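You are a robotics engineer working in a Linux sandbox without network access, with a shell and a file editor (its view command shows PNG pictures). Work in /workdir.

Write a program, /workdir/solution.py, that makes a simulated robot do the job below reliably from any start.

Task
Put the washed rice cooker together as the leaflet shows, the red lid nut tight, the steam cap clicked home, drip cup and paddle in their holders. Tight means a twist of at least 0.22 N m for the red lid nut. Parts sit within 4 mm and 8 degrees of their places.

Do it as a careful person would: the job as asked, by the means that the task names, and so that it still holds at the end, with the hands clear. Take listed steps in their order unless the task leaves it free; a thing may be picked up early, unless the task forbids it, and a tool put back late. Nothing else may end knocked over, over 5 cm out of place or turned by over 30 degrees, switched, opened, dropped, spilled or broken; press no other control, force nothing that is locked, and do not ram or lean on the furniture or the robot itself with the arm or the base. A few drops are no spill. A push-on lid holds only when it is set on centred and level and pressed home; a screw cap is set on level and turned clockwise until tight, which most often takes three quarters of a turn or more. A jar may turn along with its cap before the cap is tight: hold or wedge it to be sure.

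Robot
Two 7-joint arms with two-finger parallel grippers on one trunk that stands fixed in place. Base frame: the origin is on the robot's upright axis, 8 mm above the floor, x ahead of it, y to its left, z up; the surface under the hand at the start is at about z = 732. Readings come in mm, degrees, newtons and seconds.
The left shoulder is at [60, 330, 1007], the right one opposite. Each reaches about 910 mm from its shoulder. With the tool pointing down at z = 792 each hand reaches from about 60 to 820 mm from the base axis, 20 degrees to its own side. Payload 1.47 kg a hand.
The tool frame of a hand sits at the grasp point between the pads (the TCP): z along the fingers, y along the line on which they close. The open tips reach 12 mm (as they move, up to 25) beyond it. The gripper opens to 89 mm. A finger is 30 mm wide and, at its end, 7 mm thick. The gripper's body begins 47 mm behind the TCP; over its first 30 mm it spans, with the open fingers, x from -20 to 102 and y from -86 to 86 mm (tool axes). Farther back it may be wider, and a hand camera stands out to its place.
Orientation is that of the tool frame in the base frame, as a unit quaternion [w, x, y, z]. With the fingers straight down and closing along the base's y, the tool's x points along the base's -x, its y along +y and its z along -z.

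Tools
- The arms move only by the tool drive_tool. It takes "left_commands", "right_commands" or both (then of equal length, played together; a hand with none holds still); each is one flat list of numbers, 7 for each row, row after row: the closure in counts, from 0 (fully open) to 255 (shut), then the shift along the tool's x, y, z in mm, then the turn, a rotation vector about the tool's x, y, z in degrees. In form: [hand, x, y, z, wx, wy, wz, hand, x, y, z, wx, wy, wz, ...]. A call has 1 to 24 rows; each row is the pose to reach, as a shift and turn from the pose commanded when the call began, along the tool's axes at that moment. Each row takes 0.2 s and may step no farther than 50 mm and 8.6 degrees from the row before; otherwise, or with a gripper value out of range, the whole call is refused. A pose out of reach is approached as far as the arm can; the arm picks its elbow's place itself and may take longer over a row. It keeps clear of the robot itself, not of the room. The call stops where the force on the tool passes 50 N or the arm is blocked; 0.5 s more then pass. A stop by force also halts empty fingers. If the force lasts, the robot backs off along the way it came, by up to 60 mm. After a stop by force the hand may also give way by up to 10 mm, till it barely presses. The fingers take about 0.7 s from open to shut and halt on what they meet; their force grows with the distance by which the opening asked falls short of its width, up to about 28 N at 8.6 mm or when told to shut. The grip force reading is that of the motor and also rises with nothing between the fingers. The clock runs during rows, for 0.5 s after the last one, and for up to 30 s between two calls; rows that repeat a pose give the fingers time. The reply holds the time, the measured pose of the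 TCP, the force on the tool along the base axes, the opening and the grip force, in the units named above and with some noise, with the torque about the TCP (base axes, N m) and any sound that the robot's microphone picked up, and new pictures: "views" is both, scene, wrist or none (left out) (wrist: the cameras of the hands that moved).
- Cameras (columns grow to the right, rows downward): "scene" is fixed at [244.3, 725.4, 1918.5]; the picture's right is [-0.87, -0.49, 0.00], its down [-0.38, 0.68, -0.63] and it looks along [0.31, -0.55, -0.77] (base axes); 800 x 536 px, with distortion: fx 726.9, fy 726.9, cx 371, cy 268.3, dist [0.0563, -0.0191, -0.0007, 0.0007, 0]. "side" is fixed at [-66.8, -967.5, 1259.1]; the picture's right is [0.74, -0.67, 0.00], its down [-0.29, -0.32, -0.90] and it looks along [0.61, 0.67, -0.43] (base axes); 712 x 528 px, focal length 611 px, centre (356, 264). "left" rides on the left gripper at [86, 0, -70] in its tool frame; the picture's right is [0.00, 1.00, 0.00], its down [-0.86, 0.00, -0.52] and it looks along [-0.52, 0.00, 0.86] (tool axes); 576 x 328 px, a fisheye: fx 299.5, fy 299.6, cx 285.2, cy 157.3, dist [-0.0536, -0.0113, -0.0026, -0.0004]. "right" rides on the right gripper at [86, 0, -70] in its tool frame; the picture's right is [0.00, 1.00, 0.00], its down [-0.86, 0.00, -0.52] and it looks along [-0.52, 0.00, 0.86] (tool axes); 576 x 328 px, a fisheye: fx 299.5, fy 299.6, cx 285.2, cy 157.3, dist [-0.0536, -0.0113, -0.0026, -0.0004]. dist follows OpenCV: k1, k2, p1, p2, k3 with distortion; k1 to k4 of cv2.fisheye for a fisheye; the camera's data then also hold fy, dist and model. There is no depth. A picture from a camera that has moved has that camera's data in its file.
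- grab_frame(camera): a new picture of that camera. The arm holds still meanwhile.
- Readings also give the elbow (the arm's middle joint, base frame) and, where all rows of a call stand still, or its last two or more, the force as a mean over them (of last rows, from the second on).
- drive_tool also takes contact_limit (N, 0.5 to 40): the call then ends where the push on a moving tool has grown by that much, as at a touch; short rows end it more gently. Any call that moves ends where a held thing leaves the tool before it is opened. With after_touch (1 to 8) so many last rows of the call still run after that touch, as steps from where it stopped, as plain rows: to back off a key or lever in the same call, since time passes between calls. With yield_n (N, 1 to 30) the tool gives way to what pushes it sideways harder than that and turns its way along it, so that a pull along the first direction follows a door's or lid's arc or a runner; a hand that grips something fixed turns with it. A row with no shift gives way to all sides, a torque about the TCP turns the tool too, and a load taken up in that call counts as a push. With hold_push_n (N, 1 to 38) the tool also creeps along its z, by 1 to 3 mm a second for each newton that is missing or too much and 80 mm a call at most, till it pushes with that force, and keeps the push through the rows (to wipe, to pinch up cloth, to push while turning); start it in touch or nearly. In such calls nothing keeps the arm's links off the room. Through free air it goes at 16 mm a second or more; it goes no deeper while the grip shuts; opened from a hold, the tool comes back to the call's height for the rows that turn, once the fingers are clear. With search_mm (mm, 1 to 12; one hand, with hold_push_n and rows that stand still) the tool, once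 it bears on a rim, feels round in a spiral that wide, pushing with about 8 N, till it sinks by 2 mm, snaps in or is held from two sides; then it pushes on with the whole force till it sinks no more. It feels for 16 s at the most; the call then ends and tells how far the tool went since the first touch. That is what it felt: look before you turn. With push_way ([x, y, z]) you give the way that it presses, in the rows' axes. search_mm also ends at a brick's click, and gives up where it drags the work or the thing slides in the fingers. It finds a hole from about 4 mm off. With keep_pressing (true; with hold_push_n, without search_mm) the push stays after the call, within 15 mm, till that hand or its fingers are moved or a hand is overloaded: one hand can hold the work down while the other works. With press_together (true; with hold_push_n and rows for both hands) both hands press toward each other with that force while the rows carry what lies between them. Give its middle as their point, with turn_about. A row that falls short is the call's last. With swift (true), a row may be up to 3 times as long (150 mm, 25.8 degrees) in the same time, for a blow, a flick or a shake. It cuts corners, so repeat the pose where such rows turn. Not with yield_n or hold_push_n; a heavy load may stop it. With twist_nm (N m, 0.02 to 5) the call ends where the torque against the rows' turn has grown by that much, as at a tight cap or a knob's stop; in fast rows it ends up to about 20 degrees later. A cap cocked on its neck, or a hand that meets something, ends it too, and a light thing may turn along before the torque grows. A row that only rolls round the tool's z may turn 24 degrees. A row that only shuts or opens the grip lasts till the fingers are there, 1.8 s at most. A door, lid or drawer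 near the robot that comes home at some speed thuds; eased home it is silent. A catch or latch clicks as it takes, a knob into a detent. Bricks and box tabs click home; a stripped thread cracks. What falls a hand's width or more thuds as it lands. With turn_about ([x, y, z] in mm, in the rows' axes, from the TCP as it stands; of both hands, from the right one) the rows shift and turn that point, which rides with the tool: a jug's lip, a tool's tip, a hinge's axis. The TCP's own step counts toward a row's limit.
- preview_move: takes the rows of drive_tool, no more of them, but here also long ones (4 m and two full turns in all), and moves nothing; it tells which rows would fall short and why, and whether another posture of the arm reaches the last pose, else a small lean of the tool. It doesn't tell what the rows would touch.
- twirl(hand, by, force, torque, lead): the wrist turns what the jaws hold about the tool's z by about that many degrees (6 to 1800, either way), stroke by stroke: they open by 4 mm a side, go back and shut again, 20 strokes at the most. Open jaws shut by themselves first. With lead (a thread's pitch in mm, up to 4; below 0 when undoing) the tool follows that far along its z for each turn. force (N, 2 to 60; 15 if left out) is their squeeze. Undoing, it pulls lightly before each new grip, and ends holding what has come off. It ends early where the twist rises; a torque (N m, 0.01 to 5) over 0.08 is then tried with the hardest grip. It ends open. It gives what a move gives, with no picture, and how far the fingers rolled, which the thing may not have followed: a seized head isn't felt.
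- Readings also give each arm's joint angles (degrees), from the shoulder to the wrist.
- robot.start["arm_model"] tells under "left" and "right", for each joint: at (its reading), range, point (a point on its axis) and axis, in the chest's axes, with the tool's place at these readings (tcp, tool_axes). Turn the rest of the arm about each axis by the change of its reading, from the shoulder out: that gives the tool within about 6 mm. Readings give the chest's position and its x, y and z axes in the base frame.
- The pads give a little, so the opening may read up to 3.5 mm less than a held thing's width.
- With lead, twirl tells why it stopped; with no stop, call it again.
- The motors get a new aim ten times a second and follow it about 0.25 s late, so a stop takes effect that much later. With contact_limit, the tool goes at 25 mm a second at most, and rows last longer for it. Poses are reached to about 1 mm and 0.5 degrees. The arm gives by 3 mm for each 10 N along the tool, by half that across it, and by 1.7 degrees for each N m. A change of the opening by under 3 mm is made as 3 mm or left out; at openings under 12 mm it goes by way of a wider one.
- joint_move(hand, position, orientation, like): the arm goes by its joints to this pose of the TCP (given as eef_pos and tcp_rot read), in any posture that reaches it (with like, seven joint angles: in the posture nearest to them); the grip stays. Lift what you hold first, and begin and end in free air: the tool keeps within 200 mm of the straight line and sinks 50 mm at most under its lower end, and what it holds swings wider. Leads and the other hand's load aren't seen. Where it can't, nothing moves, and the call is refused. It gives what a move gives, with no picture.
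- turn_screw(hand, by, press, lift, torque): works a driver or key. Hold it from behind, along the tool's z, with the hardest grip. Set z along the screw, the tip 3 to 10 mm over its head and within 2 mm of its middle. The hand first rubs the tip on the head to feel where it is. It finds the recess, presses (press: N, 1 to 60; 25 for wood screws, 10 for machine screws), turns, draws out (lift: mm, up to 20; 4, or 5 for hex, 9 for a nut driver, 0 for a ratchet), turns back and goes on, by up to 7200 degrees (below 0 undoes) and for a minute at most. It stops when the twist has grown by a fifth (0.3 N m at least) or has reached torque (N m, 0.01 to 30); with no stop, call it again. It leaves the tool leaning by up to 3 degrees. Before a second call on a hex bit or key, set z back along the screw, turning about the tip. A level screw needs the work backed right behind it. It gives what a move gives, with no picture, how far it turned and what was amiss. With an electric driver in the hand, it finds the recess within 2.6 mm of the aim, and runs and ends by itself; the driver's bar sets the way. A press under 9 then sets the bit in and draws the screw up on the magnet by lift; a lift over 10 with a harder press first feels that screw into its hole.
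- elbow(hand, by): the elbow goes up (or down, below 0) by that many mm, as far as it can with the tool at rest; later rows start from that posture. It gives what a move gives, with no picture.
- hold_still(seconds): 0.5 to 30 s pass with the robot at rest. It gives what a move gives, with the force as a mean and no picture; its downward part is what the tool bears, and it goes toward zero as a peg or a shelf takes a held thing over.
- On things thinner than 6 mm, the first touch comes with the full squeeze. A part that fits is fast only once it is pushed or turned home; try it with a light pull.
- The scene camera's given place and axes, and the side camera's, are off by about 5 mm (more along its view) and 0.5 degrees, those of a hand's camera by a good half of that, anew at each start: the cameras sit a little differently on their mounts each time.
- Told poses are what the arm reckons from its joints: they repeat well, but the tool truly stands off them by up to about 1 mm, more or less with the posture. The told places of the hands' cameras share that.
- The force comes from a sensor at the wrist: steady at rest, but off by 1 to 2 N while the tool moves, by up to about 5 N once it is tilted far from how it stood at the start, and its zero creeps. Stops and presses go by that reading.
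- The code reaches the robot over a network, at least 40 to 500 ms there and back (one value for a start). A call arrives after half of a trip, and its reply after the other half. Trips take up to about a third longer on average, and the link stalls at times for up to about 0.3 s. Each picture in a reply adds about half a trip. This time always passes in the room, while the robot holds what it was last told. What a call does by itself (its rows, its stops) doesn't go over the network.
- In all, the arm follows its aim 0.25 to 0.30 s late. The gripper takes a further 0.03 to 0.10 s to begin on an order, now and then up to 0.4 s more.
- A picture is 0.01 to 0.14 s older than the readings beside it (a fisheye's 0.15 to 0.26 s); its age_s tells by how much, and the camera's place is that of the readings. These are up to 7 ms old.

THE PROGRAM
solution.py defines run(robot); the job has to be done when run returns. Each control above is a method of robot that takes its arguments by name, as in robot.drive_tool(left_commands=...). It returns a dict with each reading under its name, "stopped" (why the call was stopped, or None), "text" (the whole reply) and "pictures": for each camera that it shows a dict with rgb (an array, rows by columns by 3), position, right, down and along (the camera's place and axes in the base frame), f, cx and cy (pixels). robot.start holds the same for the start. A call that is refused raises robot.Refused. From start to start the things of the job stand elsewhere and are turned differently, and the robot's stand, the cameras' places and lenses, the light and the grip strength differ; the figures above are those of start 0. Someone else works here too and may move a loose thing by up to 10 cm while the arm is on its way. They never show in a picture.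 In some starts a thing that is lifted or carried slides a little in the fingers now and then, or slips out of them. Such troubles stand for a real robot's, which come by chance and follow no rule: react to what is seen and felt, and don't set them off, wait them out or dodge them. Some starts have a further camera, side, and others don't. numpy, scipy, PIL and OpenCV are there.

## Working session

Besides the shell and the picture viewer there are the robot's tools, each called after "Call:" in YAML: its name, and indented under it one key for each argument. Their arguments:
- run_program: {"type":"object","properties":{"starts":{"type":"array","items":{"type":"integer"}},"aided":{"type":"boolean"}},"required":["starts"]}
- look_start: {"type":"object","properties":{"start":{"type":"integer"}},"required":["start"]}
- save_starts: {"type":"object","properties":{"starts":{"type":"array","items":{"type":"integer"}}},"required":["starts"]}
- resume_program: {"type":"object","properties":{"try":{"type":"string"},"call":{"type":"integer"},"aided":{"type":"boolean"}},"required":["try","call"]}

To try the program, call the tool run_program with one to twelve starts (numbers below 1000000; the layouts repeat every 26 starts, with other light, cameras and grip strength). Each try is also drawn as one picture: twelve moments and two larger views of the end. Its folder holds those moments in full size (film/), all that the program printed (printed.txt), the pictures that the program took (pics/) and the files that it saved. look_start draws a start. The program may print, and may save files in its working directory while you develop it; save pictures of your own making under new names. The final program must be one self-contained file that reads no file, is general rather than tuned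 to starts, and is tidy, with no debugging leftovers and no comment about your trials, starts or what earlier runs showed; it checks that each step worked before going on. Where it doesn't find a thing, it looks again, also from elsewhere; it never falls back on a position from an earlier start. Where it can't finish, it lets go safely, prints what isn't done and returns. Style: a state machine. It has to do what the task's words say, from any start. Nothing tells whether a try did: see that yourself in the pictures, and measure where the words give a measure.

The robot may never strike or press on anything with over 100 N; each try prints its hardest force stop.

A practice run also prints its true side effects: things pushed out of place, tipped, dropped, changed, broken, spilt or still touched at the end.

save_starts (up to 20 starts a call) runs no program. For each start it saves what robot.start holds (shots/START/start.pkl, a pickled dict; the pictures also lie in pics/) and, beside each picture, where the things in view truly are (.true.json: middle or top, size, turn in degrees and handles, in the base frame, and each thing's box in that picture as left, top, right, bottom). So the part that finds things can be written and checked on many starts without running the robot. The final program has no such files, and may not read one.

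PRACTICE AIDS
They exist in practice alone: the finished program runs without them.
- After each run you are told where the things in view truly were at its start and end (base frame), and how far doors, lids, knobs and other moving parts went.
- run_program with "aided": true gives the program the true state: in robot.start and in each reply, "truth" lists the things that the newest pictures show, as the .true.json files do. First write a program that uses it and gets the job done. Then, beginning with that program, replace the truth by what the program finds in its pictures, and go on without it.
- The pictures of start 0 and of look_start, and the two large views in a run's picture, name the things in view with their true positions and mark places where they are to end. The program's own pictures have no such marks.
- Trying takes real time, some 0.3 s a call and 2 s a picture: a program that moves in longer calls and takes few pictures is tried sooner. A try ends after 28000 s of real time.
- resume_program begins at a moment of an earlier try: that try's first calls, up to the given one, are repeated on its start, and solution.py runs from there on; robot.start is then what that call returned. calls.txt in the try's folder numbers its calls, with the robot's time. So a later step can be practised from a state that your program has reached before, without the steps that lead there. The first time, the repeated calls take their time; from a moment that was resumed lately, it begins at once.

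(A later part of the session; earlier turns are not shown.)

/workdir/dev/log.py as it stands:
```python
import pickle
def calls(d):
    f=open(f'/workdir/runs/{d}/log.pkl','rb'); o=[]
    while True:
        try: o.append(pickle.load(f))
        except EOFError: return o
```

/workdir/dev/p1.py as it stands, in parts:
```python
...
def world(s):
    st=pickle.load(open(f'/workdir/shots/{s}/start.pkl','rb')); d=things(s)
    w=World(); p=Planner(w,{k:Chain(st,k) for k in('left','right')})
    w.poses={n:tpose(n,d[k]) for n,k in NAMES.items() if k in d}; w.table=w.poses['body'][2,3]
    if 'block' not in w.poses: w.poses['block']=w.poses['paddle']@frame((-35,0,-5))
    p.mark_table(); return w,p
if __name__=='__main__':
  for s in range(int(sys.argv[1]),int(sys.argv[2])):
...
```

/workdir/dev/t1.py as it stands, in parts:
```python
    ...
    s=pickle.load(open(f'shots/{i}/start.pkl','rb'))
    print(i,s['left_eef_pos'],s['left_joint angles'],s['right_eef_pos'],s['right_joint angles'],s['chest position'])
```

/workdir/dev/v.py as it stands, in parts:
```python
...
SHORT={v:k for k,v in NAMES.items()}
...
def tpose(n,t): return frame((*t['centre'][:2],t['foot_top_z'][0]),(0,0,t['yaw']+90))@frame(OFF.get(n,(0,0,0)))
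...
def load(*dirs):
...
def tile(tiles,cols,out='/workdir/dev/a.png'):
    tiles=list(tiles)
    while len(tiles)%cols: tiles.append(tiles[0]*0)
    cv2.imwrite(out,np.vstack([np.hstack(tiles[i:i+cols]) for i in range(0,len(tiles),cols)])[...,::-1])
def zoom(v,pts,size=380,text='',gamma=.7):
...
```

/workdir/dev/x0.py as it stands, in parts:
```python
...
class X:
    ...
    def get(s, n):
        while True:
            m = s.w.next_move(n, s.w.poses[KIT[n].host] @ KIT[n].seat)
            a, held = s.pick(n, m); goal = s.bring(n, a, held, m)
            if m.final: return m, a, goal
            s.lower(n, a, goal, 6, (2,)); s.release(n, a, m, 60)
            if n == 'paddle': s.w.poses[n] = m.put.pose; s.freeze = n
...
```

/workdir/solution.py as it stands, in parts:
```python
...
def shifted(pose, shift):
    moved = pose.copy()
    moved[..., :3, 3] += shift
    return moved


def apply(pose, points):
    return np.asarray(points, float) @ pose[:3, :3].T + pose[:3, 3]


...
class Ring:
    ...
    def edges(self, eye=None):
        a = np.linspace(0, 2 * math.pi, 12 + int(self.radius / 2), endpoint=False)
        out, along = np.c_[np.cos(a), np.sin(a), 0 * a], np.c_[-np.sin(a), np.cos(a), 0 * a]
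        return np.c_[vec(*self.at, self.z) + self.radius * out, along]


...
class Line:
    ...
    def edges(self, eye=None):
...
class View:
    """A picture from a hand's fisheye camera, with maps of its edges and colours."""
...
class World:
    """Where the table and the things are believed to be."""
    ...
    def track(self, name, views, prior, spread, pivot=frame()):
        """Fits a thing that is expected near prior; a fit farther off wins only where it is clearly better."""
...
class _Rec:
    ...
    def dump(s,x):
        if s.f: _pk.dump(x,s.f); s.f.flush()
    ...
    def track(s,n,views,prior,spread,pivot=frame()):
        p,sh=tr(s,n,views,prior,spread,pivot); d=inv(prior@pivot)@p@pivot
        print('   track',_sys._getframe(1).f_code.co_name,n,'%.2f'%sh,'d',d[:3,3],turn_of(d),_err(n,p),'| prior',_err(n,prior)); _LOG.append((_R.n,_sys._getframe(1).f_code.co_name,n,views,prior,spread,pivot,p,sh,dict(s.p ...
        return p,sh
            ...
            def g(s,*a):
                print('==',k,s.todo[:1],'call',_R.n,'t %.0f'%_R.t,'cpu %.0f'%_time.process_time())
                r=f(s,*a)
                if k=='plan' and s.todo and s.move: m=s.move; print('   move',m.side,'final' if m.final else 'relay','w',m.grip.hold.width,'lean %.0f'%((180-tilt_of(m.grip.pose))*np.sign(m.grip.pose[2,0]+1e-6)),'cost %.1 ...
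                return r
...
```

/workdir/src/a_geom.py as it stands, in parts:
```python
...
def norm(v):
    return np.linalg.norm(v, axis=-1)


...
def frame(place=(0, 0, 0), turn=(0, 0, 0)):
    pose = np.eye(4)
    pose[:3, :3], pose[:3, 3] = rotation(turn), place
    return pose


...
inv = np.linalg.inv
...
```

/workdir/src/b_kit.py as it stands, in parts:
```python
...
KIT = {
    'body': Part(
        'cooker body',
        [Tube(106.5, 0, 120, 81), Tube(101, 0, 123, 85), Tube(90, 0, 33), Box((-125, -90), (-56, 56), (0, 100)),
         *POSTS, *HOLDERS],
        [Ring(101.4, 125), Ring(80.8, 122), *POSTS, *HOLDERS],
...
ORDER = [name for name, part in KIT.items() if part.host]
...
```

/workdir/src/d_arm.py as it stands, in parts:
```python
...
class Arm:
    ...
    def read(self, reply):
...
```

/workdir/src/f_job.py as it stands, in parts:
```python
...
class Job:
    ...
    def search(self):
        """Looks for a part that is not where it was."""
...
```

View /workdir/runs/020_start23/film.png

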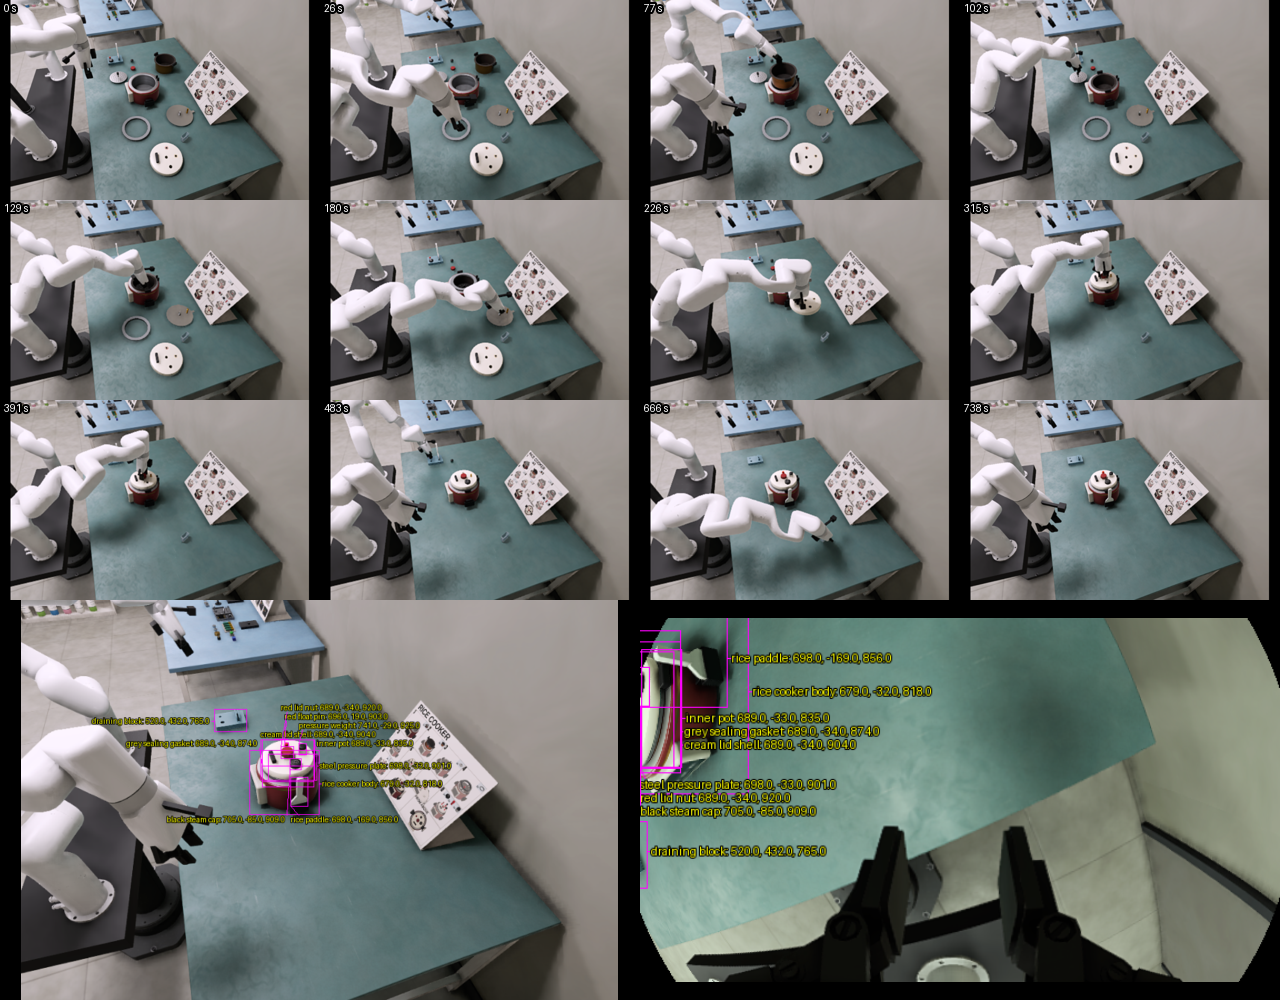

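```bash
cd /workdir && awk '/== run_down/{p=1} /== plan \[.cap/{p=0} p' runs/020_start23/printed.txt | cut -c7-175 | sed 's/  */ /g' | tail -42; awk '/== lower \[.cap/{p=1} /== plan \[.pin/{p=0} p' runs/020_start23/printed.txt | cut -c1-250| sed 's/  */ /g'
```

```text
.229 r [ 97. 0. -0. 0. 0. 0. 120.] [688. -34.7 936.6] F [ 0.2 -0.1 0.2] T-0.01 w 55.2 
.230 r [97. 0. 0. -0.8 -0. 0. -0.2] [687.8 -34.2 937.6] F [0.1 0.1 0.2] T0.00 w 55.2 
.231 r [97. 0.3 0.4 0.2 -0. 0. 0. ] [687.7 -33.1 937. ] F [ 0.1 -0.1 0.1] T0.00 w 55.2 
.232 r [97. -0.2 -0.2 -0.2 0. -0. 0. ] [687.8 -33.1 937.5] F [ 0.1 -0.1 0.2] T0.00 w 55.2 
.233 r [97. -0.1 -0.2 0.1 0. 0. 0. ] [687.8 -34. 937.8] F [ 0.2 -0.1 0.1] T0.00 w 55.2 
.234 r [97. 0.1 0.1 0.2 0. 0. 0. ] [687.7 -34. 937.3] F [ 0.2 -0.1 0.2] T-0.01 w 55.2 
.235 r [97. 0. 0.2 -0. -0. 0. 0. ] [687.7 -34. 937.4] F [0.2 0. 0.1] T0.00 w 55.2 
.236 r [255. 0. 0. 0. -0. -0. 0.] [687.7 -33.5 937.3] F [0.3 0.4 0.2] T0.00 w 40.7 
.237 r [ 255. 0. 0. 0.8 0. 0. -120. ] {'twist_nm': 0.15} [687.8 -33.8 936.3] F [-0.8 -0.9 0.2] T0.13 w 40.7 
.238 r [97. 0. -0. 0. -0. 0. 0.] [687.8 -33.8 936.3] F [ 0. -0.1 0.2] T0.01 w 55.2 
.239 r [ 97. 0. -0. 0. 0. 0. 120.] [688.4 -33.7 936.8] F [ 0.2 -0.2 0.3] T0.00 w 55.2 
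.240 r [97. -0. -0.3 -1. 0. 0. -0.3] [687.9 -34.1 937.1] F [0.1 0. 0.1] T0.01 w 55.2 
.241 r [97. 0.2 0.2 -0.2 -0. -0.1 -0.3] [688.1 -33.2 937. ] F [0. 0. 0.2] T0.00 w 55.2 
.242 r [97. -0. -0.3 -0.2 -0. -0. 0. ] [688.2 -34.4 938.5] F [0. 0. 0.1] T0.00 w 55.2 
.243 r [97. 0.4 0.2 0.6 -0. -0. 0. ] [688. -33.4 937. ] F [0.2 0.1 0.1] T0.01 w 55.2 
.244 r [255. 0. 0. 0. -0. -0. 0.] [687.7 -33.4 937.5] F [0.6 0.5 0.1] T0.06 w 40.7 
.245 r [ 255. -0. 0. 0.8 0. 0. -120. ] {'twist_nm': 0.15} [688.3 -35.2 937.5] F [-1.4 -2.6 0.4] T-0.20 w 40.7 stopped in row 3 (right hand): the torq
hten ['nut'] call 245 t 396 cpu 19
.246 r [97. 0. 0. 0. 0. -0. -0.] [687.7 -33.1 937.3] F [ 0.2 -0.1 0.1] T0.00 w 55.2 
.247 r [ 97. 0. 0. 0. -0. -0. 120.] [688. -34. 937.1] F [ 0.1 0.3 -0.2] T0.01 w 55.2 
.248 r [97. 0. -1.6 0.1 -0.1 -0.1 -0.3] [687.1 -31.3 936.9] F [0.2 0.1 0.3] T0.01 w 55.2 
.249 r [97. -0.1 2. -0.4 -0. 0.1 0.5] [687.8 -33.7 937.9] F [0. 0. 0.2] T0.01 w 55.2 
.250 r [255. 0. 0. 0. 0. -0. -0.] [688. -34.9 938.2] F [-0.2 -2.6 0.2] T-0.03 w 40.7 
.251 r [255. 0. -0. 0. 0. -0. 2.5] [687.6 -33.4 938.3] F [-0.8 -0.2 0.6] T0.18 w 40.7 
.252 r [255. 0. 0. 0. 0. 0. 2.5] [687.4 -32.6 938.1] F [0.2 2.1 0.2] T0.35 w 40.7 
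.253 r [255. 0. 0. 0. 0. 0. 2.5] [687.2 -32.7 938.1] F [-1.3 2.1 0.3] T0.35 w 40.7 
.254 r [255. -0. 0. 0. 0. -0. 2.5] [686.9 -32.7 938. ] F [-1.5 2. 0.3] T0.29 w 40.7 
.255 r [255. 0. 0. 0. -0. 0. 2.5] [687. -32.6 938. ] F [-1.5 2.3 0.1] T0.25 w 40.7 
.256 r [255. 0. 0. 0. -0. 0. 2.5] [687.1 -32.5 938. ] F [-0.9 2.5 0.1] T0.23 w 40.3 
.257 r [255. 0. -0. 0. -0. -0. 2.5] [687.3 -32.5 938.1] F [-1.5 2.5 0.3] T0.12 w 40.3 
.258 r [255. 0. 0. 0. 0. 0. 2.5] [687.7 -32.4 938.1] F [-0.9 2.5 0.2] T0.12 w 39.9 
.259 r [255. 0. 0. 0. 0. -0. 2.5] [687.4 -32.4 938.1] F [-2.4 1.9 0.4] T0.31 w 39.7 
.260 r [255. -0. 0. 0. -0. -0. 2.5] [687.3 -32.3 938.1] F [-1.7 1.9 0.2] T0.42 w 39.7 
tre ['nut'] call 260 t 411 cpu 19
.261 r [97. 0. -0. 0. -0. -0. 0.] [687.8 -33.7 938.2] F [0.1 0. 0.2] T0.00 w 55.2 
.262 r [ 97. 0. -0. 0. 0. -0. -31.2] [688. -34. 937.8] F [0.2 0. 0.3] T0.01 w 55.2 
.263 r [ 97. -0.9 -2.5 -28.5 0. 9.9 0. ] [685.7 -32.4 966.8] F [ 0.1 -0.1 0.4] T0.00 w 55.2 
.264 r [ 97. 1.3 0. -29. 0. 15. 0. ] [682. -34.2 994.8] F [ 0. -0.1 0.2] T0.01 w 55.2 
ck see_cooker body 0.87 d [ 0.1 -0.1 0.2] [ 0. -0. -0.1] err [0.3 0.1 1. ] yaw -0.4 tilt 0.0/0 | prior err [0.1 0.1 0.8] yaw -0.3 tilt 0.0/0
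ck see_cooker lid 0.90 d [-0.5 0.6 0.1] [ 0. -0. -0.8] err [ 0.4 -0.1 -0.3] yaw 0.4 tilt 0.0/0 | prior err [ 0.9 -0.6 -0.4] yaw 1.3 tilt 0.0/0
ance ['nut'] call 266 t 418 cpu 19
d lid nut is in place.
== lower ['cap'] call 285 t 453 cpu 20
 .286 l [255. -5.4 0.3 9.7 -0.5 0. -0.2] [700.8 -81.6 954.9] F [-0.3 -0.3 -0.1] T0.03 w 36.8 
 .287 l [255. -12.5 -0.3 21.7 -0. 0. -0. ] {'contact_limit': 3} [701.1 -81.2 938.6] F [-0.4 -0.3 0.7] T0.05 w 36.8 stopped in row 7 (left hand): the force on the tool changed by as much
 .288 l [255. -4.3 -0.1 7.6 0. 0. -0. ] {'contact_limit': 3} [701. -81.6 938.6] F [-0.7 -0.2 0.7] T0.05 w 36.8 stopped in row 3 (left hand): the force on the tool changed by as much
== click ['cap'] call 288 t 458 cpu 20
 .289 l [255. -8. -0.1 13.9 0. 0. -0. ] {'contact_limit': 26} [701. -81.7 938.1] F [-4.1 2.9 15.9] T0.03 w 36.8 
 .290 l [255. -8. -0.1 13.9 0. -0. -0. ] {'contact_limit': 36} [701.9 -83.3 936.1] F [-7.6 5. 28.9] T0.16 w 37.2 heard: snap
== release ['cap'] call 290 t 463 cpu 20
 .291 l [106. 0. 0. -0. 0. -0. 0.] [701.9 -82.8 936. ] F [-0.6 -0.5 0.1] T0.05 w 52.1 
 .292 l [106. 23.9 0.3 -41.6 0. -0. 0. ] [700.2 -82.1 954.6] F [-0.6 -0.5 -0.3] T0.05 w 52.1 
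 track see_cooker body 0.86 d [-0.2 -0.2 -0.2] [ 0. -0. -0.] err [-0.2 -0.4 0.6] yaw -0.3 tilt 0.0/0 | prior err [ 0. -0.2 0.8] yaw -0.3 tilt 0.0/0
 track see_cooker cap 0.97 d [ 2. -0.2 -0.2] [ 0. 0. -0.] err [-0.6 0.3 -0.6] yaw -0.0 tilt 0.0/0 | prior err [-2. 1.8 -0.4] yaw -0.0 tilt 0.0/0
== advance ['cap'] call 294 t 468 cpu 20
The steam cap is in place.
```

```bash
cd /workdir && cat > dev/rep.py <<'E'
"""compact report of runs: python rep.py 020 [-t]"""
import sys,glob,re
for d in sorted(glob.glob('/workdir/runs/%s*'%sys.argv[1])):
    L=open(d+'/printed.txt').read().split('\n'); o=[]; part=None; last=None; st=''
    for l in L:
        m=re.match(r"== (\w+) \[(.*?)\] call (\d+)",l)
        if m:
            s,p,c=m[1],m[2].strip("'"),int(m[3])
            if last and last[0] in('lower','run_down','tighten') and c-last[1]>(9 if last[0]=='lower' else 60 if last[0]=='run_down' else 20): o.append('%s:%d'%(last[0],c-last[1]))
            if p!=part: o.append('|'+p); part=p
            if s not in 'survey plan approach grasp carry align lower release advance take_nut run_down tighten centre click finish check set_down inspect leave_nut'.split(): o.append(s.upper())
            last=(s,c)
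        elif l.startswith('   move'): w=l.split(); o.append(w[1][0]+w[6]+('>' if w[2]=='relay' else ''))
        elif l.startswith('   track'):
            w=l.split(); m=re.search(r'\] err \[(.*?)\] yaw (\S+) tilt (\S+)/(\d+)( stale)?',l)
            e=[float(x) for x in m[1].split()] if m and not m[5] else [0,0,0]
            bad=max(abs(x) for x in e)
            if (float(w[3])<.55 and not (w[1]=='see_cooker' and last[0]=='align' and w[2] in('gasket','plate'))) or bad>2.2: o.append('(%s %s %s e%.1f)'%(last[0][:4],w[2],w[3],bad))
        elif l.startswith('Trouble') or 'Error' in l or 'REFUSED' in l or l.startswith('Not') or l.startswith('not'): o.append('<<%s>>'%l.strip()[:110])
        elif l.startswith('END'): o.append(l)
    print(d.split('/')[-1],' '.join(o))
E
python dev/rep.py 020
```

```text
020_start19 |pot l50 (alig body 0.49 e1.7) |insert r15 |gasket r15 |plate r30 |lid r-15 (alig body 0.36 e1.3) |nut r12 lower:10 |cap r55 (rele body 0.94 e2.3) |pin l55 (alig body 0.93 e2.3) |weight r45 (alig weight 0.81 e2.5) (alig body 0.81 e2.6) (alig weight 0.85 e3.2) (alig body 0.81 e2.6) (alig lid 0.41 e1.3) lower:90 (rele body 0.78 e2.8) |paddle l-45> <<Trouble: the left arm was stopped on its way: stopped in row 14 (left hand): the held thing left the tool; the>> RECOVER l-45> (appr paddle 0.00 e263.6) SEARCH (sear paddle 0.49 e255.0) <<Trouble: seen from above only>> RECOVER l-45> (appr paddle 0.00 e255.0) SEARCH (sear paddle 0.45 e252.2) <<Trouble: moved>> END todo ['paddle', 'cup'] t 835.4
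020_start2 |pot l40 |insert r22 <<Trouble: the fingers did not close on the steaming insert>> RECOVER r22 (appr insert 0.17 e87.5) SEARCH <<Trouble: moved>> RECOVER r8 |gasket r0 |plate r15 |lid r-15 (alig body 0.31 e1.9) |nut r12 |cap l45 (alig lid 0.41 e0.8) |pin l30 lower:11 |weight l45 (alig weight 0.96 e3.8) (alig weight 0.96 e4.4) (alig lid 0.49 e1.6) lower:33 |paddle l-45> (appr paddle 0.51 e1.5) r-65 lower:13 (rele body 0.73 e2.4) |cup r30> r15 (alig cup 0.86 e5.7) (alig cup 0.93 e6.2) lower:132 | END todo [] t 1050.9
020_start23 |pot l40 |insert r15 |gasket r15 |plate r30 |lid r-15 (alig body 0.36 e0.9) |nut l25 |cap l30 |pin l15 |weight l30 |paddle l-35> (appr paddle 0.66 e2.6) r-65 |cup r30> l15 (alig cup 0.87 e5.5) | END todo [] t 737.8
020_start9 |pot <<not found ['drip cup']>> END todo ['pot', 'insert', 'gasket', 'plate', 'lid', 'nut', 'cap', 'pin', 'weight', 'paddle', 'cup'] t 33.9
```

```bash
cd /workdir && for s in 19 2 23; do grep 'track see_held\|track approach' runs/020_start$s/printed.txt | grep 'nut\|cap\|pin\|weight\|paddle\|cup' | cut -c10-170 | sed 's/  */ /g'; echo; done; cd dev; cat > t2.py <<'E'
from v import *
from log import calls
C=calls('020_start23')
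for i in range(289,293):
    k,kw,r=C[i]; print(i,r['time'],r['left_eef_pos'],r['text'].split('right_elbow')[1].replace('\n','|')[:300])
E
python t2.py
```

```text
approach nut 0.95 d [ 0.5 -1.6 0.2] [-0. 0. -0.] err [ 0.2 1. -0.7] yaw 0.0 tilt 0.0/0 | prior err [-0.3 2.6 -0.9] yaw 0.0 tilt 0.0/0
see_held nut 0.87 d [-0.1 0.6 -1.1] [ 0.2 0.3 -0.2] err [ 0.8 -0. 0.5] yaw -0.0 tilt 0.4/0 | prior err [ 1.1 0.6 -0.6] yaw -0.0 tilt 0.1/0
approach cap 0.97 d [ 0.5 -1.7 -0. ] [0. 0. 0.] err [-0.2 0.4 -0.4] yaw -0.0 tilt 0.0/0 | prior err [-0.7 2.1 -0.4] yaw -0.0 tilt 0.0/0
see_held cap 0.99 d [-0.6 -0.3 -0.1] [0.3 0.1 0.6] err [-0.5 0.1 -0.3] yaw -0.0 tilt 0.9/0 | prior err [0.1 0.3 0.1] yaw -0.0 tilt 0.3/0
approach pin 0.93 d [ 0.2 -1.5 -0.1] [0. 0. 0.] err [ 0.3 0.7 -0.4] yaw -0.0 tilt 0.0/0 | prior err [ 0.2 2.2 -0.4] yaw -0.0 tilt 0.0/0
see_held pin 0.64 d [ 1.2 0.2 -1.4] [-0.1 0.6 -0.2] err [-0.2 -0. 1. ] yaw 0.0 tilt 0.8/1 | prior err [ 0.2 -0. -0.8] yaw 0.0 tilt 0.1/1
approach weight 0.77 d [ 0.5 -1.4 0.1] [-0. 0. -0.] err [ 1.3 0.6 -0.8] yaw 0.0 tilt 0.0/0 | prior err [ 0.8 2. -0.9] yaw 0.0 tilt 0.0/0
see_held weight 0.81 d [ 1.9 -0. -2.9] [-0.1 -5.2 -0.1] err [-0.4 -0. 2.5] yaw 0.0 tilt 5.2/0 | prior err [ 1.2 0. -1.1] yaw 0.0 tilt 0.1/0
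see_held weight 0.85 d [ 0.7 -0. -0.3] [-0.1 -0.9 -0.1] err [-0.3 -0.7 3.2] yaw 0.0 tilt 0.9/5 | prior err [-0.4 -0.7 2.4] yaw 0.0 tilt 0.1/5
approach paddle 0.72 d [ 0.5 -2.4 -0.3] [-0. -0. -0.1] err [ 1.3 -0.4 -0.1] yaw -0.3 tilt 0.0/1 | prior err [0.9 2.1 0.1] yaw -0.3 tilt 0.0/1
approach paddle 0.00 d [-0. -0. 0.] [ 0. -0. 0.] err [-18.7 263.6 81.9] yaw 49.7 tilt 0.0/88 | prior err [-18.7 263.6 81.9] yaw 49.7 tilt 0.0/88
approach paddle 0.00 d [-0. -0. 0.] [ 0. -0. 0.] err [-17.4 255. 81.8] yaw 52.0 tilt 0.0/88 | prior err [-17.4 255. 81.8] yaw 52.0 tilt 0.0/88

approach nut 1.00 d [ 1.7 -2.8 0.3] [-0. 0. -0.] err [ 0.3 -1.4 -0.8] yaw 0.0 tilt 0.0/0 | prior err [-1.3 1.4 -1.1] yaw 0.0 tilt 0.0/0
see_held nut 1.00 d [ 0.9 -0.7 -0.5] [-0.4 -1. 0.1] err [ 0.3 -1.6 -0. ] yaw 0.0 tilt 1.2/0 | prior err [-0.1 -2.5 -0.7] yaw 0.0 tilt 0.2/0
approach cap 1.00 d [ 1. -1.2 -0.4] [0. 0. 0.] err [-0.3 0.5 0.4] yaw 0.0 tilt 0.0/0 | prior err [-1.3 1.7 0.7] yaw 0.0 tilt 0.0/0
see_held cap 1.00 d [-0.7 0. 0.8] [ 0.1 -0.3 0.1] err [-0.1 -0.1 -0.4] yaw -0.0 tilt 0.2/0 | prior err [-0.1 -0.1 0.7] yaw -0.0 tilt 0.2/0
approach pin 0.93 d [ 0.6 -0.4 -0.1] [0. 0. 0.] err [-1.2 1.1 0.7] yaw 0.0 tilt 0.0/0 | prior err [-1.7 1.6 0.7] yaw 0.0 tilt 0.0/0
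see_held pin 0.88 d [ 1.4 -0.2 -0. ] [-0.2 -1.2 0. ] err [0. 0.5 0.9] yaw 0.0 tilt 1.2/3 | prior err [-0.7 0.9 0.1] yaw 0.0 tilt 0.1/3
approach weight 0.83 d [ 1.2 -0.1 0.4] [-0. -0. -0.] err [ 0.9 -0.3 -0.7] yaw 0.0 tilt 0.0/0 | prior err [-0.3 -0.2 -1.1] yaw 0.0 tilt 0.0/0
see_held weight 0.96 d [ 2.9 0.3 -2.8] [-0.1 -4.5 -0.3] err [-0.2 0.5 3.8] yaw 0.0 tilt 4.7/0 | prior err [ 0.6 0.3 -0.4] yaw 0.0 tilt 0.2/0
see_held weight 0.96 d [ 0.4 -0.1 -0.5] [-0.1 -0.5 -0.1] err [-1.2 0.5 4.4] yaw 0.0 tilt 0.7/4 | prior err [-1.1 0.3 3.7] yaw 0.0 tilt 0.2/4
approach paddle 0.51 d [ 1. -0.6 -0.4] [ 0. 0. -1.3] err [ 0.9 1.5 -0.2] yaw -1.0 tilt 0.0/1 | prior err [-0.1 2.1 0.2] yaw 0.3 tilt 0.0/1
approach paddle 0.73 d [-0.2 -0.6 0.4] [ 0. 0. -0.1] err [-0.5 -1.4 -0.7] yaw 1.0 tilt 90.0/88 | prior err [-0.4 -0.9 -1.1] yaw 0.0 tilt 90.0/88
see_held paddle 0.84 d [-0.9 0.6 1. ] [-0.4 1.9 -0.9] err [-1. -0.2 -0.1] yaw 0.9 tilt 2.1/2 | prior err [-0.7 -0.2 -0.1] yaw 0.2 tilt 0.2/2
approach cup 0.82 d [ 1.4 -0.2 -0.8] [-0. 0. 0.3] err [-0.8 -1.6 -1.9] yaw -0.5 tilt 0.0/0 | prior err [-2.2 -1.3 -1.1] yaw -0.9 tilt 0.0/0
approach cup 0.71 d [-1. -1.2 -0.5] [-0. 0. 0.2] err [ 0.1 -2.1 -1.6] yaw 0.2 tilt 0.0/0 | prior err [ 1.1 -0.9 -1.1] yaw 0.0 tilt 0.0/0
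see_held cup 0.86 d [-3.7 0. 2.6] [-0. -0.2 0.2] err [-0. -5.7 -5.4] yaw -0.2 tilt 0.1/0 | prior err [ 0.4 -2.8 -2. ] yaw 0.1 tilt 0.1/0
see_held cup 0.93 d [-0.5 -0. 0.1] [0.5 0.2 0.5] err [-0.6 -6.2 -6.1] yaw -0.8 tilt 0.6/0 | prior err [-0.1 -5.9 -5.8] yaw -0.4 tilt 0.1/0

approach nut 0.86 d [-0.7 -0.2 0.2] [ 0. 0. -0.] err [-0.7 0.4 -0.7] yaw -0.0 tilt 0.0/0 | prior err [ 0.1 0.6 -0.9] yaw -0.0 tilt 0.0/0
see_held nut 0.88 d [-0.2 -0.3 0. ] [ 0.1 -0.9 0.3] err [-0.7 0.2 -0.9] yaw -0.0 tilt 1.1/0 | prior err [-0.6 -0.3 -0.9] yaw -0.0 tilt 0.2/0
approach cap 1.00 d [-0.5 -0.8 -0. ] [-0. -0. 0.] err [ 0.3 -0.4 -0. ] yaw -0.0 tilt 0.0/0 | prior err [ 0.7 0.5 -0. ] yaw -0.0 tilt 0.0/0
see_held cap 0.93 d [-0.6 -0.1 -0.3] [ 0.5 -0. 0.4] err [-0.7 -0. -0. ] yaw 0.0 tilt 0.2/0 | prior err [-0.4 -0.7 -0. ] yaw 0.0 tilt 0.4/0
approach pin 0.80 d [-1.4 -0.9 0. ] [ 0. -0. 0.] err [-0.8 0.3 -1. ] yaw -0.0 tilt 0.0/0 | prior err [ 0.6 1.2 -1. ] yaw -0.0 tilt 0.0/0
see_held pin 0.77 d [ 1.4 -0.1 -1.6] [-0.7 -0.4 -0.2] err [0.5 0. 1.2] yaw 0.0 tilt 0.8/1 | prior err [-0.1 0.6 -0.7] yaw 0.0 tilt 0.1/1
approach weight 0.83 d [-2. -0.4 0.2] [-0. -0. -0.] err [-1.2 0. -0.7] yaw 0.0 tilt 0.0/0 | prior err [ 0.8 0.5 -0.9] yaw 0.0 tilt 0.0/0
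see_held weight 0.80 d [ 1.8 0.1 -1.9] [ 0.4 -1.2 0.2] err [-0.2 0.4 2.1] yaw 0.0 tilt 1.2/0 | prior err [-0.6 0.6 -0.5] yaw 0.0 tilt 0.1/0
approach paddle 0.66 d [ 1. -1. -0.6] [-0. -0. 0.6] err [ 2.6 -0.2 -1.1] yaw 0.3 tilt 0.0/1 | prior err [ 1.7 0.8 -0.5] yaw -0.3 tilt 0.0/1
approach paddle 0.69 d [-0.9 -0.4 0.5] [-0. 0. -0.2] err [-0.3 0.4 -0.4] yaw 0.0 tilt 90.0/88 | prior err [ 0.6 0.5 -0.9] yaw 0.0 tilt 90.0/88
see_held paddle 0.69 d [ 1.1 -0.2 -2.1] [-0.1 -0.7 0.1] err [ 0.2 -1.8 0.1] yaw -0.2 tilt 0.4/1 | prior err [-0. 0.1 0.1] yaw -0.3 tilt 0.3/1
approach cup 0.86 d [-0. 0.3 -0. ] [ 0. -0. 0.4] err [-0.7 -0.5 -1. ] yaw 0.6 tilt 0.0/0 | prior err [-0.7 -0.8 -0.9] yaw 0.2 tilt 0.0/0
approach cup 0.62 d [ 1.3 1.1 -0.1] [ 0. 0. -0.3] err [ 0.5 1.4 -1. ] yaw -0.3 tilt 0.0/0 | prior err [-0.8 0.3 -0.9] yaw -0.0 tilt 0.0/0
see_held cup 0.87 d [-3. -0.2 4.1] [-0.1 1.4 0.1] err [-0.3 1.7 -5.5] yaw 0.1 tilt 1.3/0 | prior err [-0.4 0.4 -0.8] yaw 0.3 tilt 0.1/0

289 460.6 [701.0, -81.7, 938.1] : [-73.1, -276.8, 1268.1]|left joints allow a turn about the tool's z of: [190.0, -210.0]|chest position: [-0.2, 0.0, 1007.1]|chest axes: [[1.0, 0.0, 0.0005], [0.0, 1.0, -0.0001], [-0.0005, 0.0001, 1.0]]
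290 463.4 [701.9, -83.3, 936.1] : [-73.1, -276.8, 1268.1]|left joints allow a turn about the tool's z of: [190.0, -210.0]|chest position: [-0.8, 0.2, 1006.9]|chest axes: [[1.0, 0.0, 0.0009], [0.0, 1.0, -0.0002], [-0.0009, 0.0002, 1.0]]|heard: snap
291 465.5 [701.9, -82.8, 936.0] : [-73.1, -276.8, 1268.1]|left joints allow a turn about the tool's z of: [190.0, -200.0]|chest position: [0.1, -0.1, 1006.8]|chest axes: [[1.0, 0.0, 0.0], [0.0, 1.0, 0.0], [0.0, 0.0, 1.0]]
292 467.2 [700.2, -82.1, 954.6] : [-73.1, -276.8, 1268.1]|left joints allow a turn about the tool's z of: [190.0, -200.0]|chest position: [0.1, -0.1, 1006.8]|chest axes: [[1.0, 0.0, 0.0], [0.0, 1.0, 0.0], [0.0, 0.0, 1.0]]
```

```bash
cd /workdir/dev; cat > tl.py <<'E'
"""timeline of true offsets from body-relative seats"""
from v import *
from log import calls
def seat(n): return frame() if n=='body' else seat(KIT[n].host)@KIT[n].seat
C=calls(sys.argv[1]); T={}; last={}
for i,(k,kw,r) in enumerate(C):
    if isinstance(r,dict) and 'truth' in r and r.get('pictures'):
        T.update({SHORT[t['name']]:t for t in r['truth'] if t['name'] in SHORT}); o=[]
        for n in ORDER:
            if n in T and 'body' in T:
                d=(inv(tpose('body',T['body']))@tpose(n,T[n]))[:3,3]-seat(n)[:3,3]
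                if norm(d)<10 and (n not in last or norm(last[n]-d)>1.1): o.append('%s %.1f,%.1f,%.0f'%(n,*d)); last[n]=d
        if o: print(i,*o,end=' | ')
print()
E
for s in 23 2 19; do python tl.py 020_start$s; done; awk '/== align \[.insert/{p=1} /== plan \[.gasket/{p=0} p' ../runs/020_start23/printed.txt | cut -c1-170| sed 's/  */ /g'
```

```text
54 pot 0.4,0.7,-0 | 81 insert 0.3,-0.3,-0 | 103 insert 3.1,-2.5,-0 gasket 0.4,0.7,-0 | 128 pot 1.3,-0.4,-0 plate 0.9,1.0,0 | 149 lid 1.4,0.6,-0 | 172 nut 1.4,0.6,5 | 266 pot 1.5,2.6,-0 insert 4.4,0.4,-0 lid 0.5,1.7,-0 nut 0.5,1.7,-0 | 294 pot 1.4,0.6,-0 insert 4.2,-1.6,-0 gasket 1.3,-0.4,-0 plate 0.8,-0.2,0 lid 1.3,-0.4,-0 nut 1.3,-0.4,-0 cap 0.8,-0.6,-0 | 324 pin 0.9,-0.2,-0 | 348 weight 1.5,0.1,-0 | 405 paddle -1.5,-4.6,-1 | 453 cup 1.4,-0.7,-0 | 
53 pot 0.8,0.6,0 | 109 insert 0.8,0.6,0 | 141 gasket -0.2,0.5,0 | 163 plate -0.6,0.8,0 | 189 lid -0.2,0.5,0 | 220 nut -0.2,0.5,5 | 288 lid -1.3,1.4,0 nut -1.3,1.4,0 | 317 pot -0.1,-0.5,0 insert 0.0,-1.5,0 gasket -0.9,-1.6,0 plate -1.5,-0.5,0 lid -1.1,-0.6,0 nut -2.1,-0.7,0 cap -1.6,-0.6,0 | 351 nut -1.2,0.4,0 pin -0.4,0.3,0 | 406 lid -0.2,0.5,0 weight -1.7,-0.4,0 | 464 paddle -0.7,-3.6,0 | 641 cup 2.2,0.9,0 | 
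48 pot 0.1,0.1,-0 | 81 insert -0.1,1.1,-0 | 109 gasket -1.1,0.9,-0 | 139 plate 0.6,1.0,0 | 170 insert 1.1,0.3,-0 lid 0.7,2.3,-0 | 205 plate 0.4,2.2,0 nut 0.7,2.3,5 | 280 insert -0.1,1.1,-0 nut -0.3,2.1,-0 | 311 pot 0.9,1.3,-0 gasket -0.3,2.1,-0 cap -1.4,3.2,-0 | 335 pin 1.8,3.7,-0 | 454 nut 0.5,3.2,-0 weight -0.1,1.0,-0 | 
== align ['insert'] call 71 t 121 cpu 15
 track see_held insert 0.88 d [-0.1 -0.1 -0.1] [-0.2 0.2 0. ] err [ 0.2 0.4 -0.2] yaw 0.0 tilt 0.4/0 | prior err [ 0.3 0.3 -0.3] yaw 0.0 tilt 0.3/0
 track see_cooker body 1.00 d [ 0.4 -0.4 0.3] [ 0. 0. -0.1] err [ 0.2 -0.2 0.7] yaw -0.1 tilt 0.0/0 | prior err [-0.3 0.1 0.4] yaw -0.0 tilt 0.0/0
 track see_cooker pot 0.87 d [ 0. -0.1 -0.5] [ 0. -0. -0.] err [ 0.5 -0.7 -0.6] yaw 0.4 tilt 0.0/0 | prior err [ 0.5 -0.6 -0. ] yaw 0.4 tilt 0.0/0
== lower ['insert'] call 73 t 122 cpu 15
 .74 r [255. -2.4 0.7 11. 0.2 -0.2 -0.1] [686.8 -34. 945. ] F [-0.2 -0.1 -1.1] T0.01 w 15.5 
 .75 r [255. -23.5 0.5 90.7 -0. 0. -0. ] {'contact_limit': 3} [686.9 -34.6 851.5] F [-0.1 -0.1 -1.2] T0.01 w 15.5 
 .76 r [255. -2.9 0.1 11.3 -0. 0. -0. ] {'contact_limit': 3} [687.6 -34.1 847.4] F [ 0.1 0.1 -0.1] T0.00 w 15.5 stopped in row 3 (right hand): the force 
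 .77 r [255. -2. -0. 7.5 -0. -0. 0. ] {'contact_limit': 3} [687.2 -34.1 847.4] F [-0.2 -0.1 0.3] T-0.01 w 15.5 stopped in row 2 (right hand): the force
== release ['insert'] call 77 t 131 cpu 15
 .78 r [169. -0. 0. 0. -0. -0. 0.] [687.3 -34. 847.3] F [-0.1 -0.1 -0.3] T0.00 w 30.0 
 .79 r [169. 12.2 0. -46.4 -0. -0. 0. ] [687.3 -34.4 895.5] F [ 0. 0. -0.2] T-0.01 w 30.0 
 track see_cooker body 0.95 d [-0.2 -0. -0.2] [-0. -0. 0.1] err [ 0. -0.3 0.5] yaw -0.0 tilt 0.0/0 | prior err [ 0.2 -0.2 0.7] yaw -0.1 tilt 0.0/0
 track see_cooker insert 0.90 d [ 0.1 0.1 -0.5] [ 0. -0. -0.] err [ 0.2 0.3 -1.1] yaw 0.0 tilt 0.0/0 | prior err [ 0.2 0.2 -0.6] yaw 0.0 tilt 0.0/0
== advance ['insert'] call 81 t 136 cpu 15
The steaming insert is in place.
```

```bash
cd /workdir/dev; cat > rp.py <<'E'
"""offline replay of a run with its own solution.py; gives the tracks made"""
import sys,io,contextlib,pickle,numpy as np,cv2
sys.path.insert(0,'/workdir/dev')
from log import calls
class Refused(Exception): pass
class Fake:
    Refused=Refused
    def __init__(s,C): s.C=C; s.i=0; s.start=C[0][2]
    def __getattr__(s,k):
        def f(**kw):
            s.i+=1; kk,_,r=s.C[s.i]
            if kk!=k: raise RuntimeError('diverged at %d'%s.i)
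            if isinstance(r,str): raise Refused(r)
            return r
        return f
def replay(d):
    import types; m=types.ModuleType('sol'); sys.modules['sol']=m; g=m.__dict__
    exec(open(f'/workdir/runs/{d}/solution.py').read(),g); g['_KEEP']=True
    V=g['View']; oi=V.__init__
    def init(s,picture,hand,opening,mount): oi(s,picture,hand,opening,mount); s.args=(picture,hand,opening,mount)
    V.__init__=init
    class L(list):
        def append(s,x): x=list(x); x[3]=[v.args for v in x[3]]; list.append(s,dict(zip('call state name views prior spread pivot pose share poses T fresh'.split(),x),run=d,table=g['_J'].world.table))
    g['_LOG']=L(); out=io.StringIO()
    with contextlib.redirect_stdout(out): g['run'](Fake(calls(d)),False)
    if 'diverged' in out.getvalue(): print(d,'diverged')
    return list(g['_LOG'])
def tracks(*pats):
    import os,glob; o=[]
    for d in sorted(x.split('/')[-1] for p in pats for x in glob.glob(f'/workdir/runs/{p}*')):
        f=f'/workdir/dev/cache/{d}.pkl'
        if not os.path.exists(f): pickle.dump(replay(d),open(f,'wb'))
        o+=pickle.load(open(f,'rb'))
    return o
E
mkdir -p cache; cat > z.py <<'E'
"""python z.py runs state name [prior|pose|true|none]: zoomed tracks"""
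from v import *
from rp import tracks
_MID={'body':(-8.5,2.5,74.5),'plate':(9.5,0,26.5),'pot':(0,0,56),'insert':(0,0,31),'gasket':(0,0,7),'lid':(0,0,20),'nut':(0,0,12),'cap':(0,0,13),'pin':(0,0,15),'weight':(0,0,13),'paddle':(0,0,82.5),'cup':(0,0,24),'block':(0,0,21)}
def mk(t):
    vs=[]
    for a in t['views']: v=View(*a); v.rgb=a[0]['rgb']; v.name=t['run'].replace('_start',':')+' %d'%t['call']; vs.append(v)
    w=World(); w.poses=dict(t['poses']); w.table=t['table']; return vs,w
def err(t,p): return apply(p,_MID[t['name']])-t['T'][t['name']]['centre']
if __name__=='__main__':
    tiles=[]
    for t in tracks(*sys.argv[1].split(',')):
        if t['state'] in sys.argv[2] and t['name'] in sys.argv[3]:
            vs,w=mk(t); v=vs[0]; n=t['name']; p=t['prior']; sh=t['share']
            if sys.argv[4]=='pose': p,sh=w.track(n,vs,p,t['spread'],t['pivot'])
            if sys.argv[4]=='true': p=shifted(p,-err(t,p))
            tiles.append(zoom(v,apply(p,w.edges(n,p,[v])[0][:,:3]),380,'%.2f'%sh))
    tile(tiles[:12],min(4,len(tiles)))
E
time python z.py 020 see_held weight,cup true
```

```text
real	1m15.027s
user	1m12.925s
sys	0m1.579s
```

View /workdir/dev/a.png

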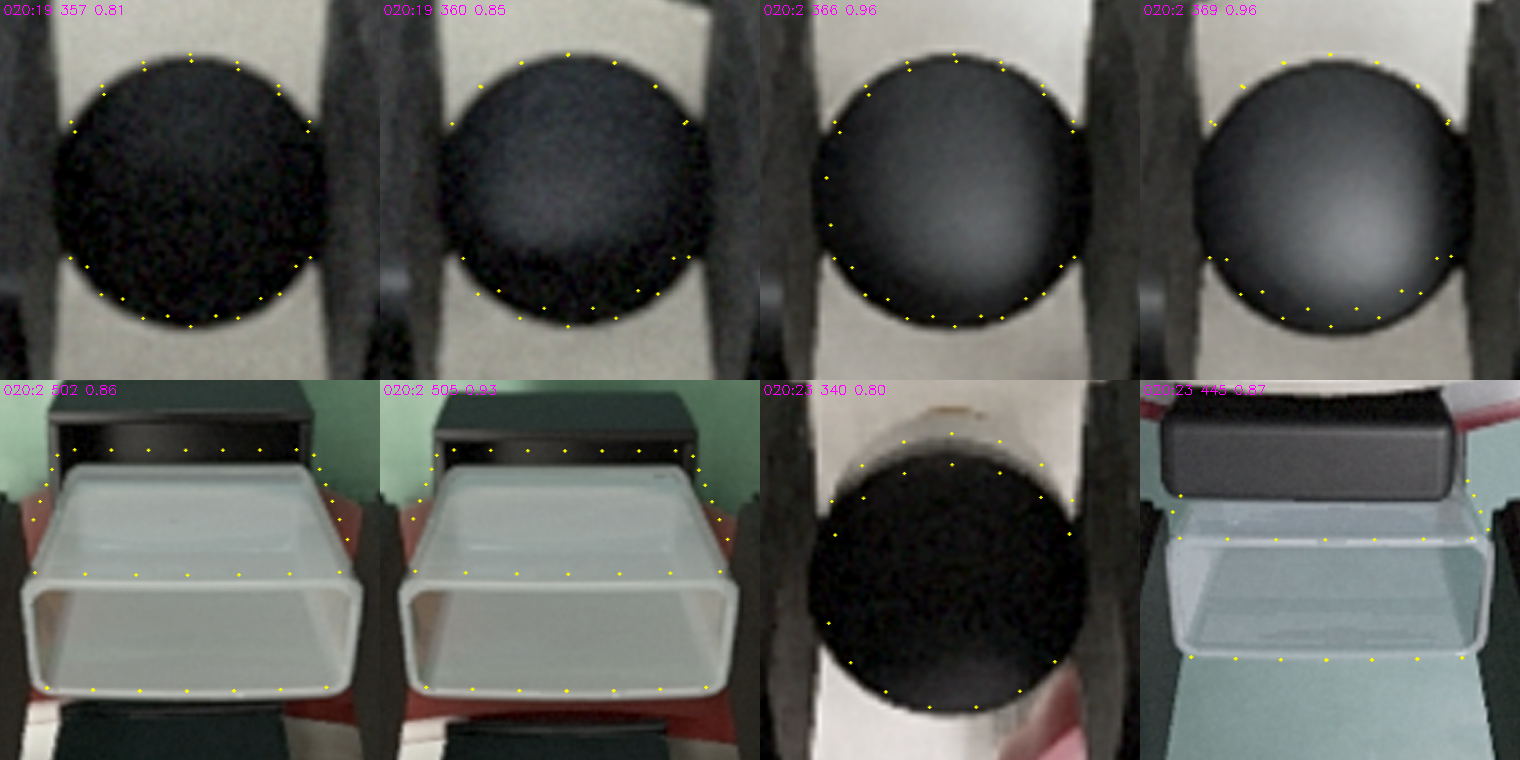

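```bash
cd /workdir; grep -h -A0 'paddle_\|side' runs/013_start*/printed.txt runs/014_start*/printed.txt | sed 's/  */ /g; s/ F \[.*//' | cut -c1-130 | head -60; awk '/== align \[.paddle/{p=1} /== plan \[.cup/{p=0} p' runs/020_start23/printed.txt | cut -c1-170| sed 's/  */ /g';  awk '/== plan \[.gasket/{p=1} /== plan \[.plate/{p=0} p' runs/020_start23/printed.txt | cut -c1-130| sed 's/  */ /g' | head -8
```

```text
 truth paddle_hover seen [652.0, 281.0, 829.0] -75.0 tilt 1 in body [-101.6 499.4 5. ] 23
--
 truth paddle_held seen [652.0, 281.0, 881.0] -75.0 tilt 1 in body [-101.6 499.4 57. ] 23
--
 self.read(self.robot.joint_move(hand=self.side, position=pose[:3, 3].tolist(),
--
 truth paddle_hover seen [554.0, 434.0, 831.0] -87.0 tilt 1 in body [-92.4 477.6 5. ] -2
--
 truth paddle_held seen [553.0, 434.0, 883.0] -87.0 tilt 1 in body [-93.4 477.7 56. ] -2
--
 truth paddle_over seen [699.0, -164.0, 911.0] -175.0 tilt 1 in body [ -0.1 -130.7 84. ] -90
--
 truth paddle_down seen [698.0, -162.0, 856.0] -175.0 tilt 1 in body [ -0.9 -128.7 30. ] -90
 side (1, 0, 0) [ 2.3 -0.2 -1.5] [-2. 0.2 0. ]
 truth paddle_side seen [701.0, -162.0, 860.0] -175.0 tilt 0 in body [ 2.1 -128.9 33. ] -90
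 side (-1, 0, 0) [-3.2 -0.2 -1.2] [ 2.1 -0.4 0. ]
 truth paddle_side seen [696.0, -163.0, 860.0] -175.0 tilt 0 in body [ -3. -129.5 34. ] -90
 side (0, 1, 0) [-0.3 1.9 -1.5] [-0.2 -1.5 -0.2]
 truth paddle_side seen [698.0, -161.0, 860.0] -175.0 tilt 1 in body [ -0.8 -127.7 33. ] -90
 side (0, -1, 0) [ 0.2 -5.7 -1. ] [0.2 1.4 0. ]
 truth paddle_side seen [699.0, -167.0, 860.0] -175.0 tilt 2 in body [ -0.3 -133.7 34. ] -90
--
 truth paddle_after seen [699.0, -161.0, 856.0] -175.0 tilt 0 in body [ 0.2 -127.8 30. ] -90
--
 side (1, 0, 0) [ 1.7 0. 18.3] [-2.4 0.4 0.7]
 truth cup_side seen [678.0, 94.0, 821.0] -85.0 tilt 0 in body [ 1.5 128.1 53. ] -0
 side (-1, 0, 0) [-1.3 0.6 19. ] [ 1.3 -0.3 -0.1]
 truth cup_side seen [675.0, 95.0, 822.0] -85.0 tilt 0 in body [ -1.4 129.4 54. ] -0
 side (0, 1, 0) [-0.3 1.3 18.8] [-0.3 -1.6 0.1]
 truth cup_side seen [676.0, 95.0, 822.0] -85.0 tilt 0 in body [ -0.4 129.3 54. ] -0
 side (0, -1, 0) [ 0.2 -2. 18.5] [0.3 1.4 0.2]
 truth cup_side seen [676.0, 92.0, 821.0] -85.0 tilt 0 in body [ -0.7 126.3 53. ] -0
--
 truth paddle_hover seen [680.0, 312.0, 830.0] -79.0 tilt 1 in body [ -7.3 487.8 5. ] 15
--
 truth paddle_held seen [680.0, 312.0, 882.0] -79.0 tilt 1 in body [ -7.3 487.8 57. ] 15
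--
 self.read(self.robot.joint_move(hand=self.side, position=pose[:3, 3].tolist(),
== align ['paddle'] call 391 t 636 cpu 23
 track see_held paddle 0.69 d [ 1.1 -0.2 -2.1] [-0.1 -0.7 0.1] err [ 0.2 -1.8 0.1] yaw -0.2 tilt 0.4/1 | prior err [-0. 0.1 0.1] yaw -0.3 tilt 0.3/1
 track see_cooker body 0.81 d [-0.2 -0.9 -0.9] [ 0. -0. -0.1] err [-0.1 -1.1 0.1] yaw -0.4 tilt 0.0/0 | prior err [ 0.1 -0.2 1. ] yaw -0.3 tilt 0.0/0
== lower ['paddle'] call 393 t 638 cpu 23
 .394 r [255. 9.9 0.8 6.4 0.2 0.7 -0.1] [ 699.2 -188.1 948.3] F [ 0.1 0. -0.2] T0.07 w 20.4 
 .395 r [255. 0.6 -0.3 0. 0. -0. -0. ] [ 700.3 -188.3 948.1] F [ 0.1 0. -0.4] T0.06 w 20.4 
 .396 r [255. 0.3 0.4 0.1 0. -0. -0. ] [ 699. -188. 946.9] F [ 0.1 0. -0.3] T0.07 w 20.4 
 .397 r [255. -0.1 -0.3 -0.5 0.2 -0.1 0.1] [ 699.9 -189.6 948.2] F [ 0.1 0. -0.5] T0.06 w 20.4 
 .398 r [255. 0.1 0.1 0.5 0.1 -0.1 0.1] [ 699.6 -188.2 947.2] F [ 0. 0.1 -0.4] T0.05 w 20.4 
 .399 r [255. -0. 0. -0.3 -0.2 0.2 -0.1] [ 699.7 -188.3 947.2] F [ 0.1 0. -0.4] T0.05 w 20.4 
 .400 r [255. 48.4 0. 23.3 0. -0. 0. ] {'contact_limit': 3} [ 699.5 -188.3 901.2] F [0.2 0.1 0.3] T0.07 w 20.4 stopped in row 14 (right hand): the forc
 .401 r [255. 6.9 -0. 3.3 -0. -0. -0. ] {'contact_limit': 3} [ 699.4 -188.8 901.2] F [0. 0. 0.6] T0.04 w 20.4 stopped in row 2 (right hand): the force
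== release ['paddle'] call 401 t 648 cpu 23
 .402 r [157. 0. -0. 0. -0. -0. -0.] [ 699.4 -188.8 901.1] F [0. 0. 0.] T0.04 w 34.4 
 .403 r [157. -43.3 -0. -20.8 -0. -0. -0. ] [ 699.2 -188.8 949.5] F [ 0.1 0. -0.2] T0.07 w 34.4 
 track see_cooker body 0.75 d [0.1 0.2 0.2] [-0. -0. -0.4] err [ 0.1 -0.9 0.2] yaw -0.8 tilt 0.0/0 | prior err [-0.1 -1.1 0.1] yaw -0.4 tilt 0.0/0
 track see_cooker paddle 0.60 d [-3. 0.1 0.9] [-0. -0. -0.] err [0.3 0.5 1. ] yaw -0.4 tilt 0.0/5 | prior err [0.1 3.5 0.1] yaw -0.4 tilt 0.0/5
== advance ['paddle'] call 405 t 651 cpu 23
The rice paddle is in place.
== plan ['gasket'] call 81 t 136 cpu 15
 move right final w 19 lean 15 cost 0.7 [ 11. 20. 0. 133. 4. 12. -8.] [31. 35. 0. 84. 1. 46. -4.]
== approach ['gasket'] call 81 t 136 cpu 15
 .82 r [ 0. 0. 0. 0. -0. -0. 0.] [687.3 -34.3 895.1] F [ 0. 0.1 -0.3] T-0.01 w 88.8 
 .83 r J [30 34 -6 71 2 60 5] [687.4 -33.9 986.2] F [-0.3 0. 0. ] T-0.01 w 88.8 
 .84 r J [ 12 9 -1 134 3 22 -7] [ 554.3 -234.4 844.9] F [-0.1 -0.1 -0.1] T0.00 w 88.8 
 track approach gasket 0.91 d [-0.6 0.4 0.2] [-0. -0. 0.] err [ 0.5 0.7 -0.8] yaw 0.0 tilt 0.0/0 | prior err [ 1.1 0.3 -0.9
== grasp ['gasket'] call 86 t 142 cpu 15
```

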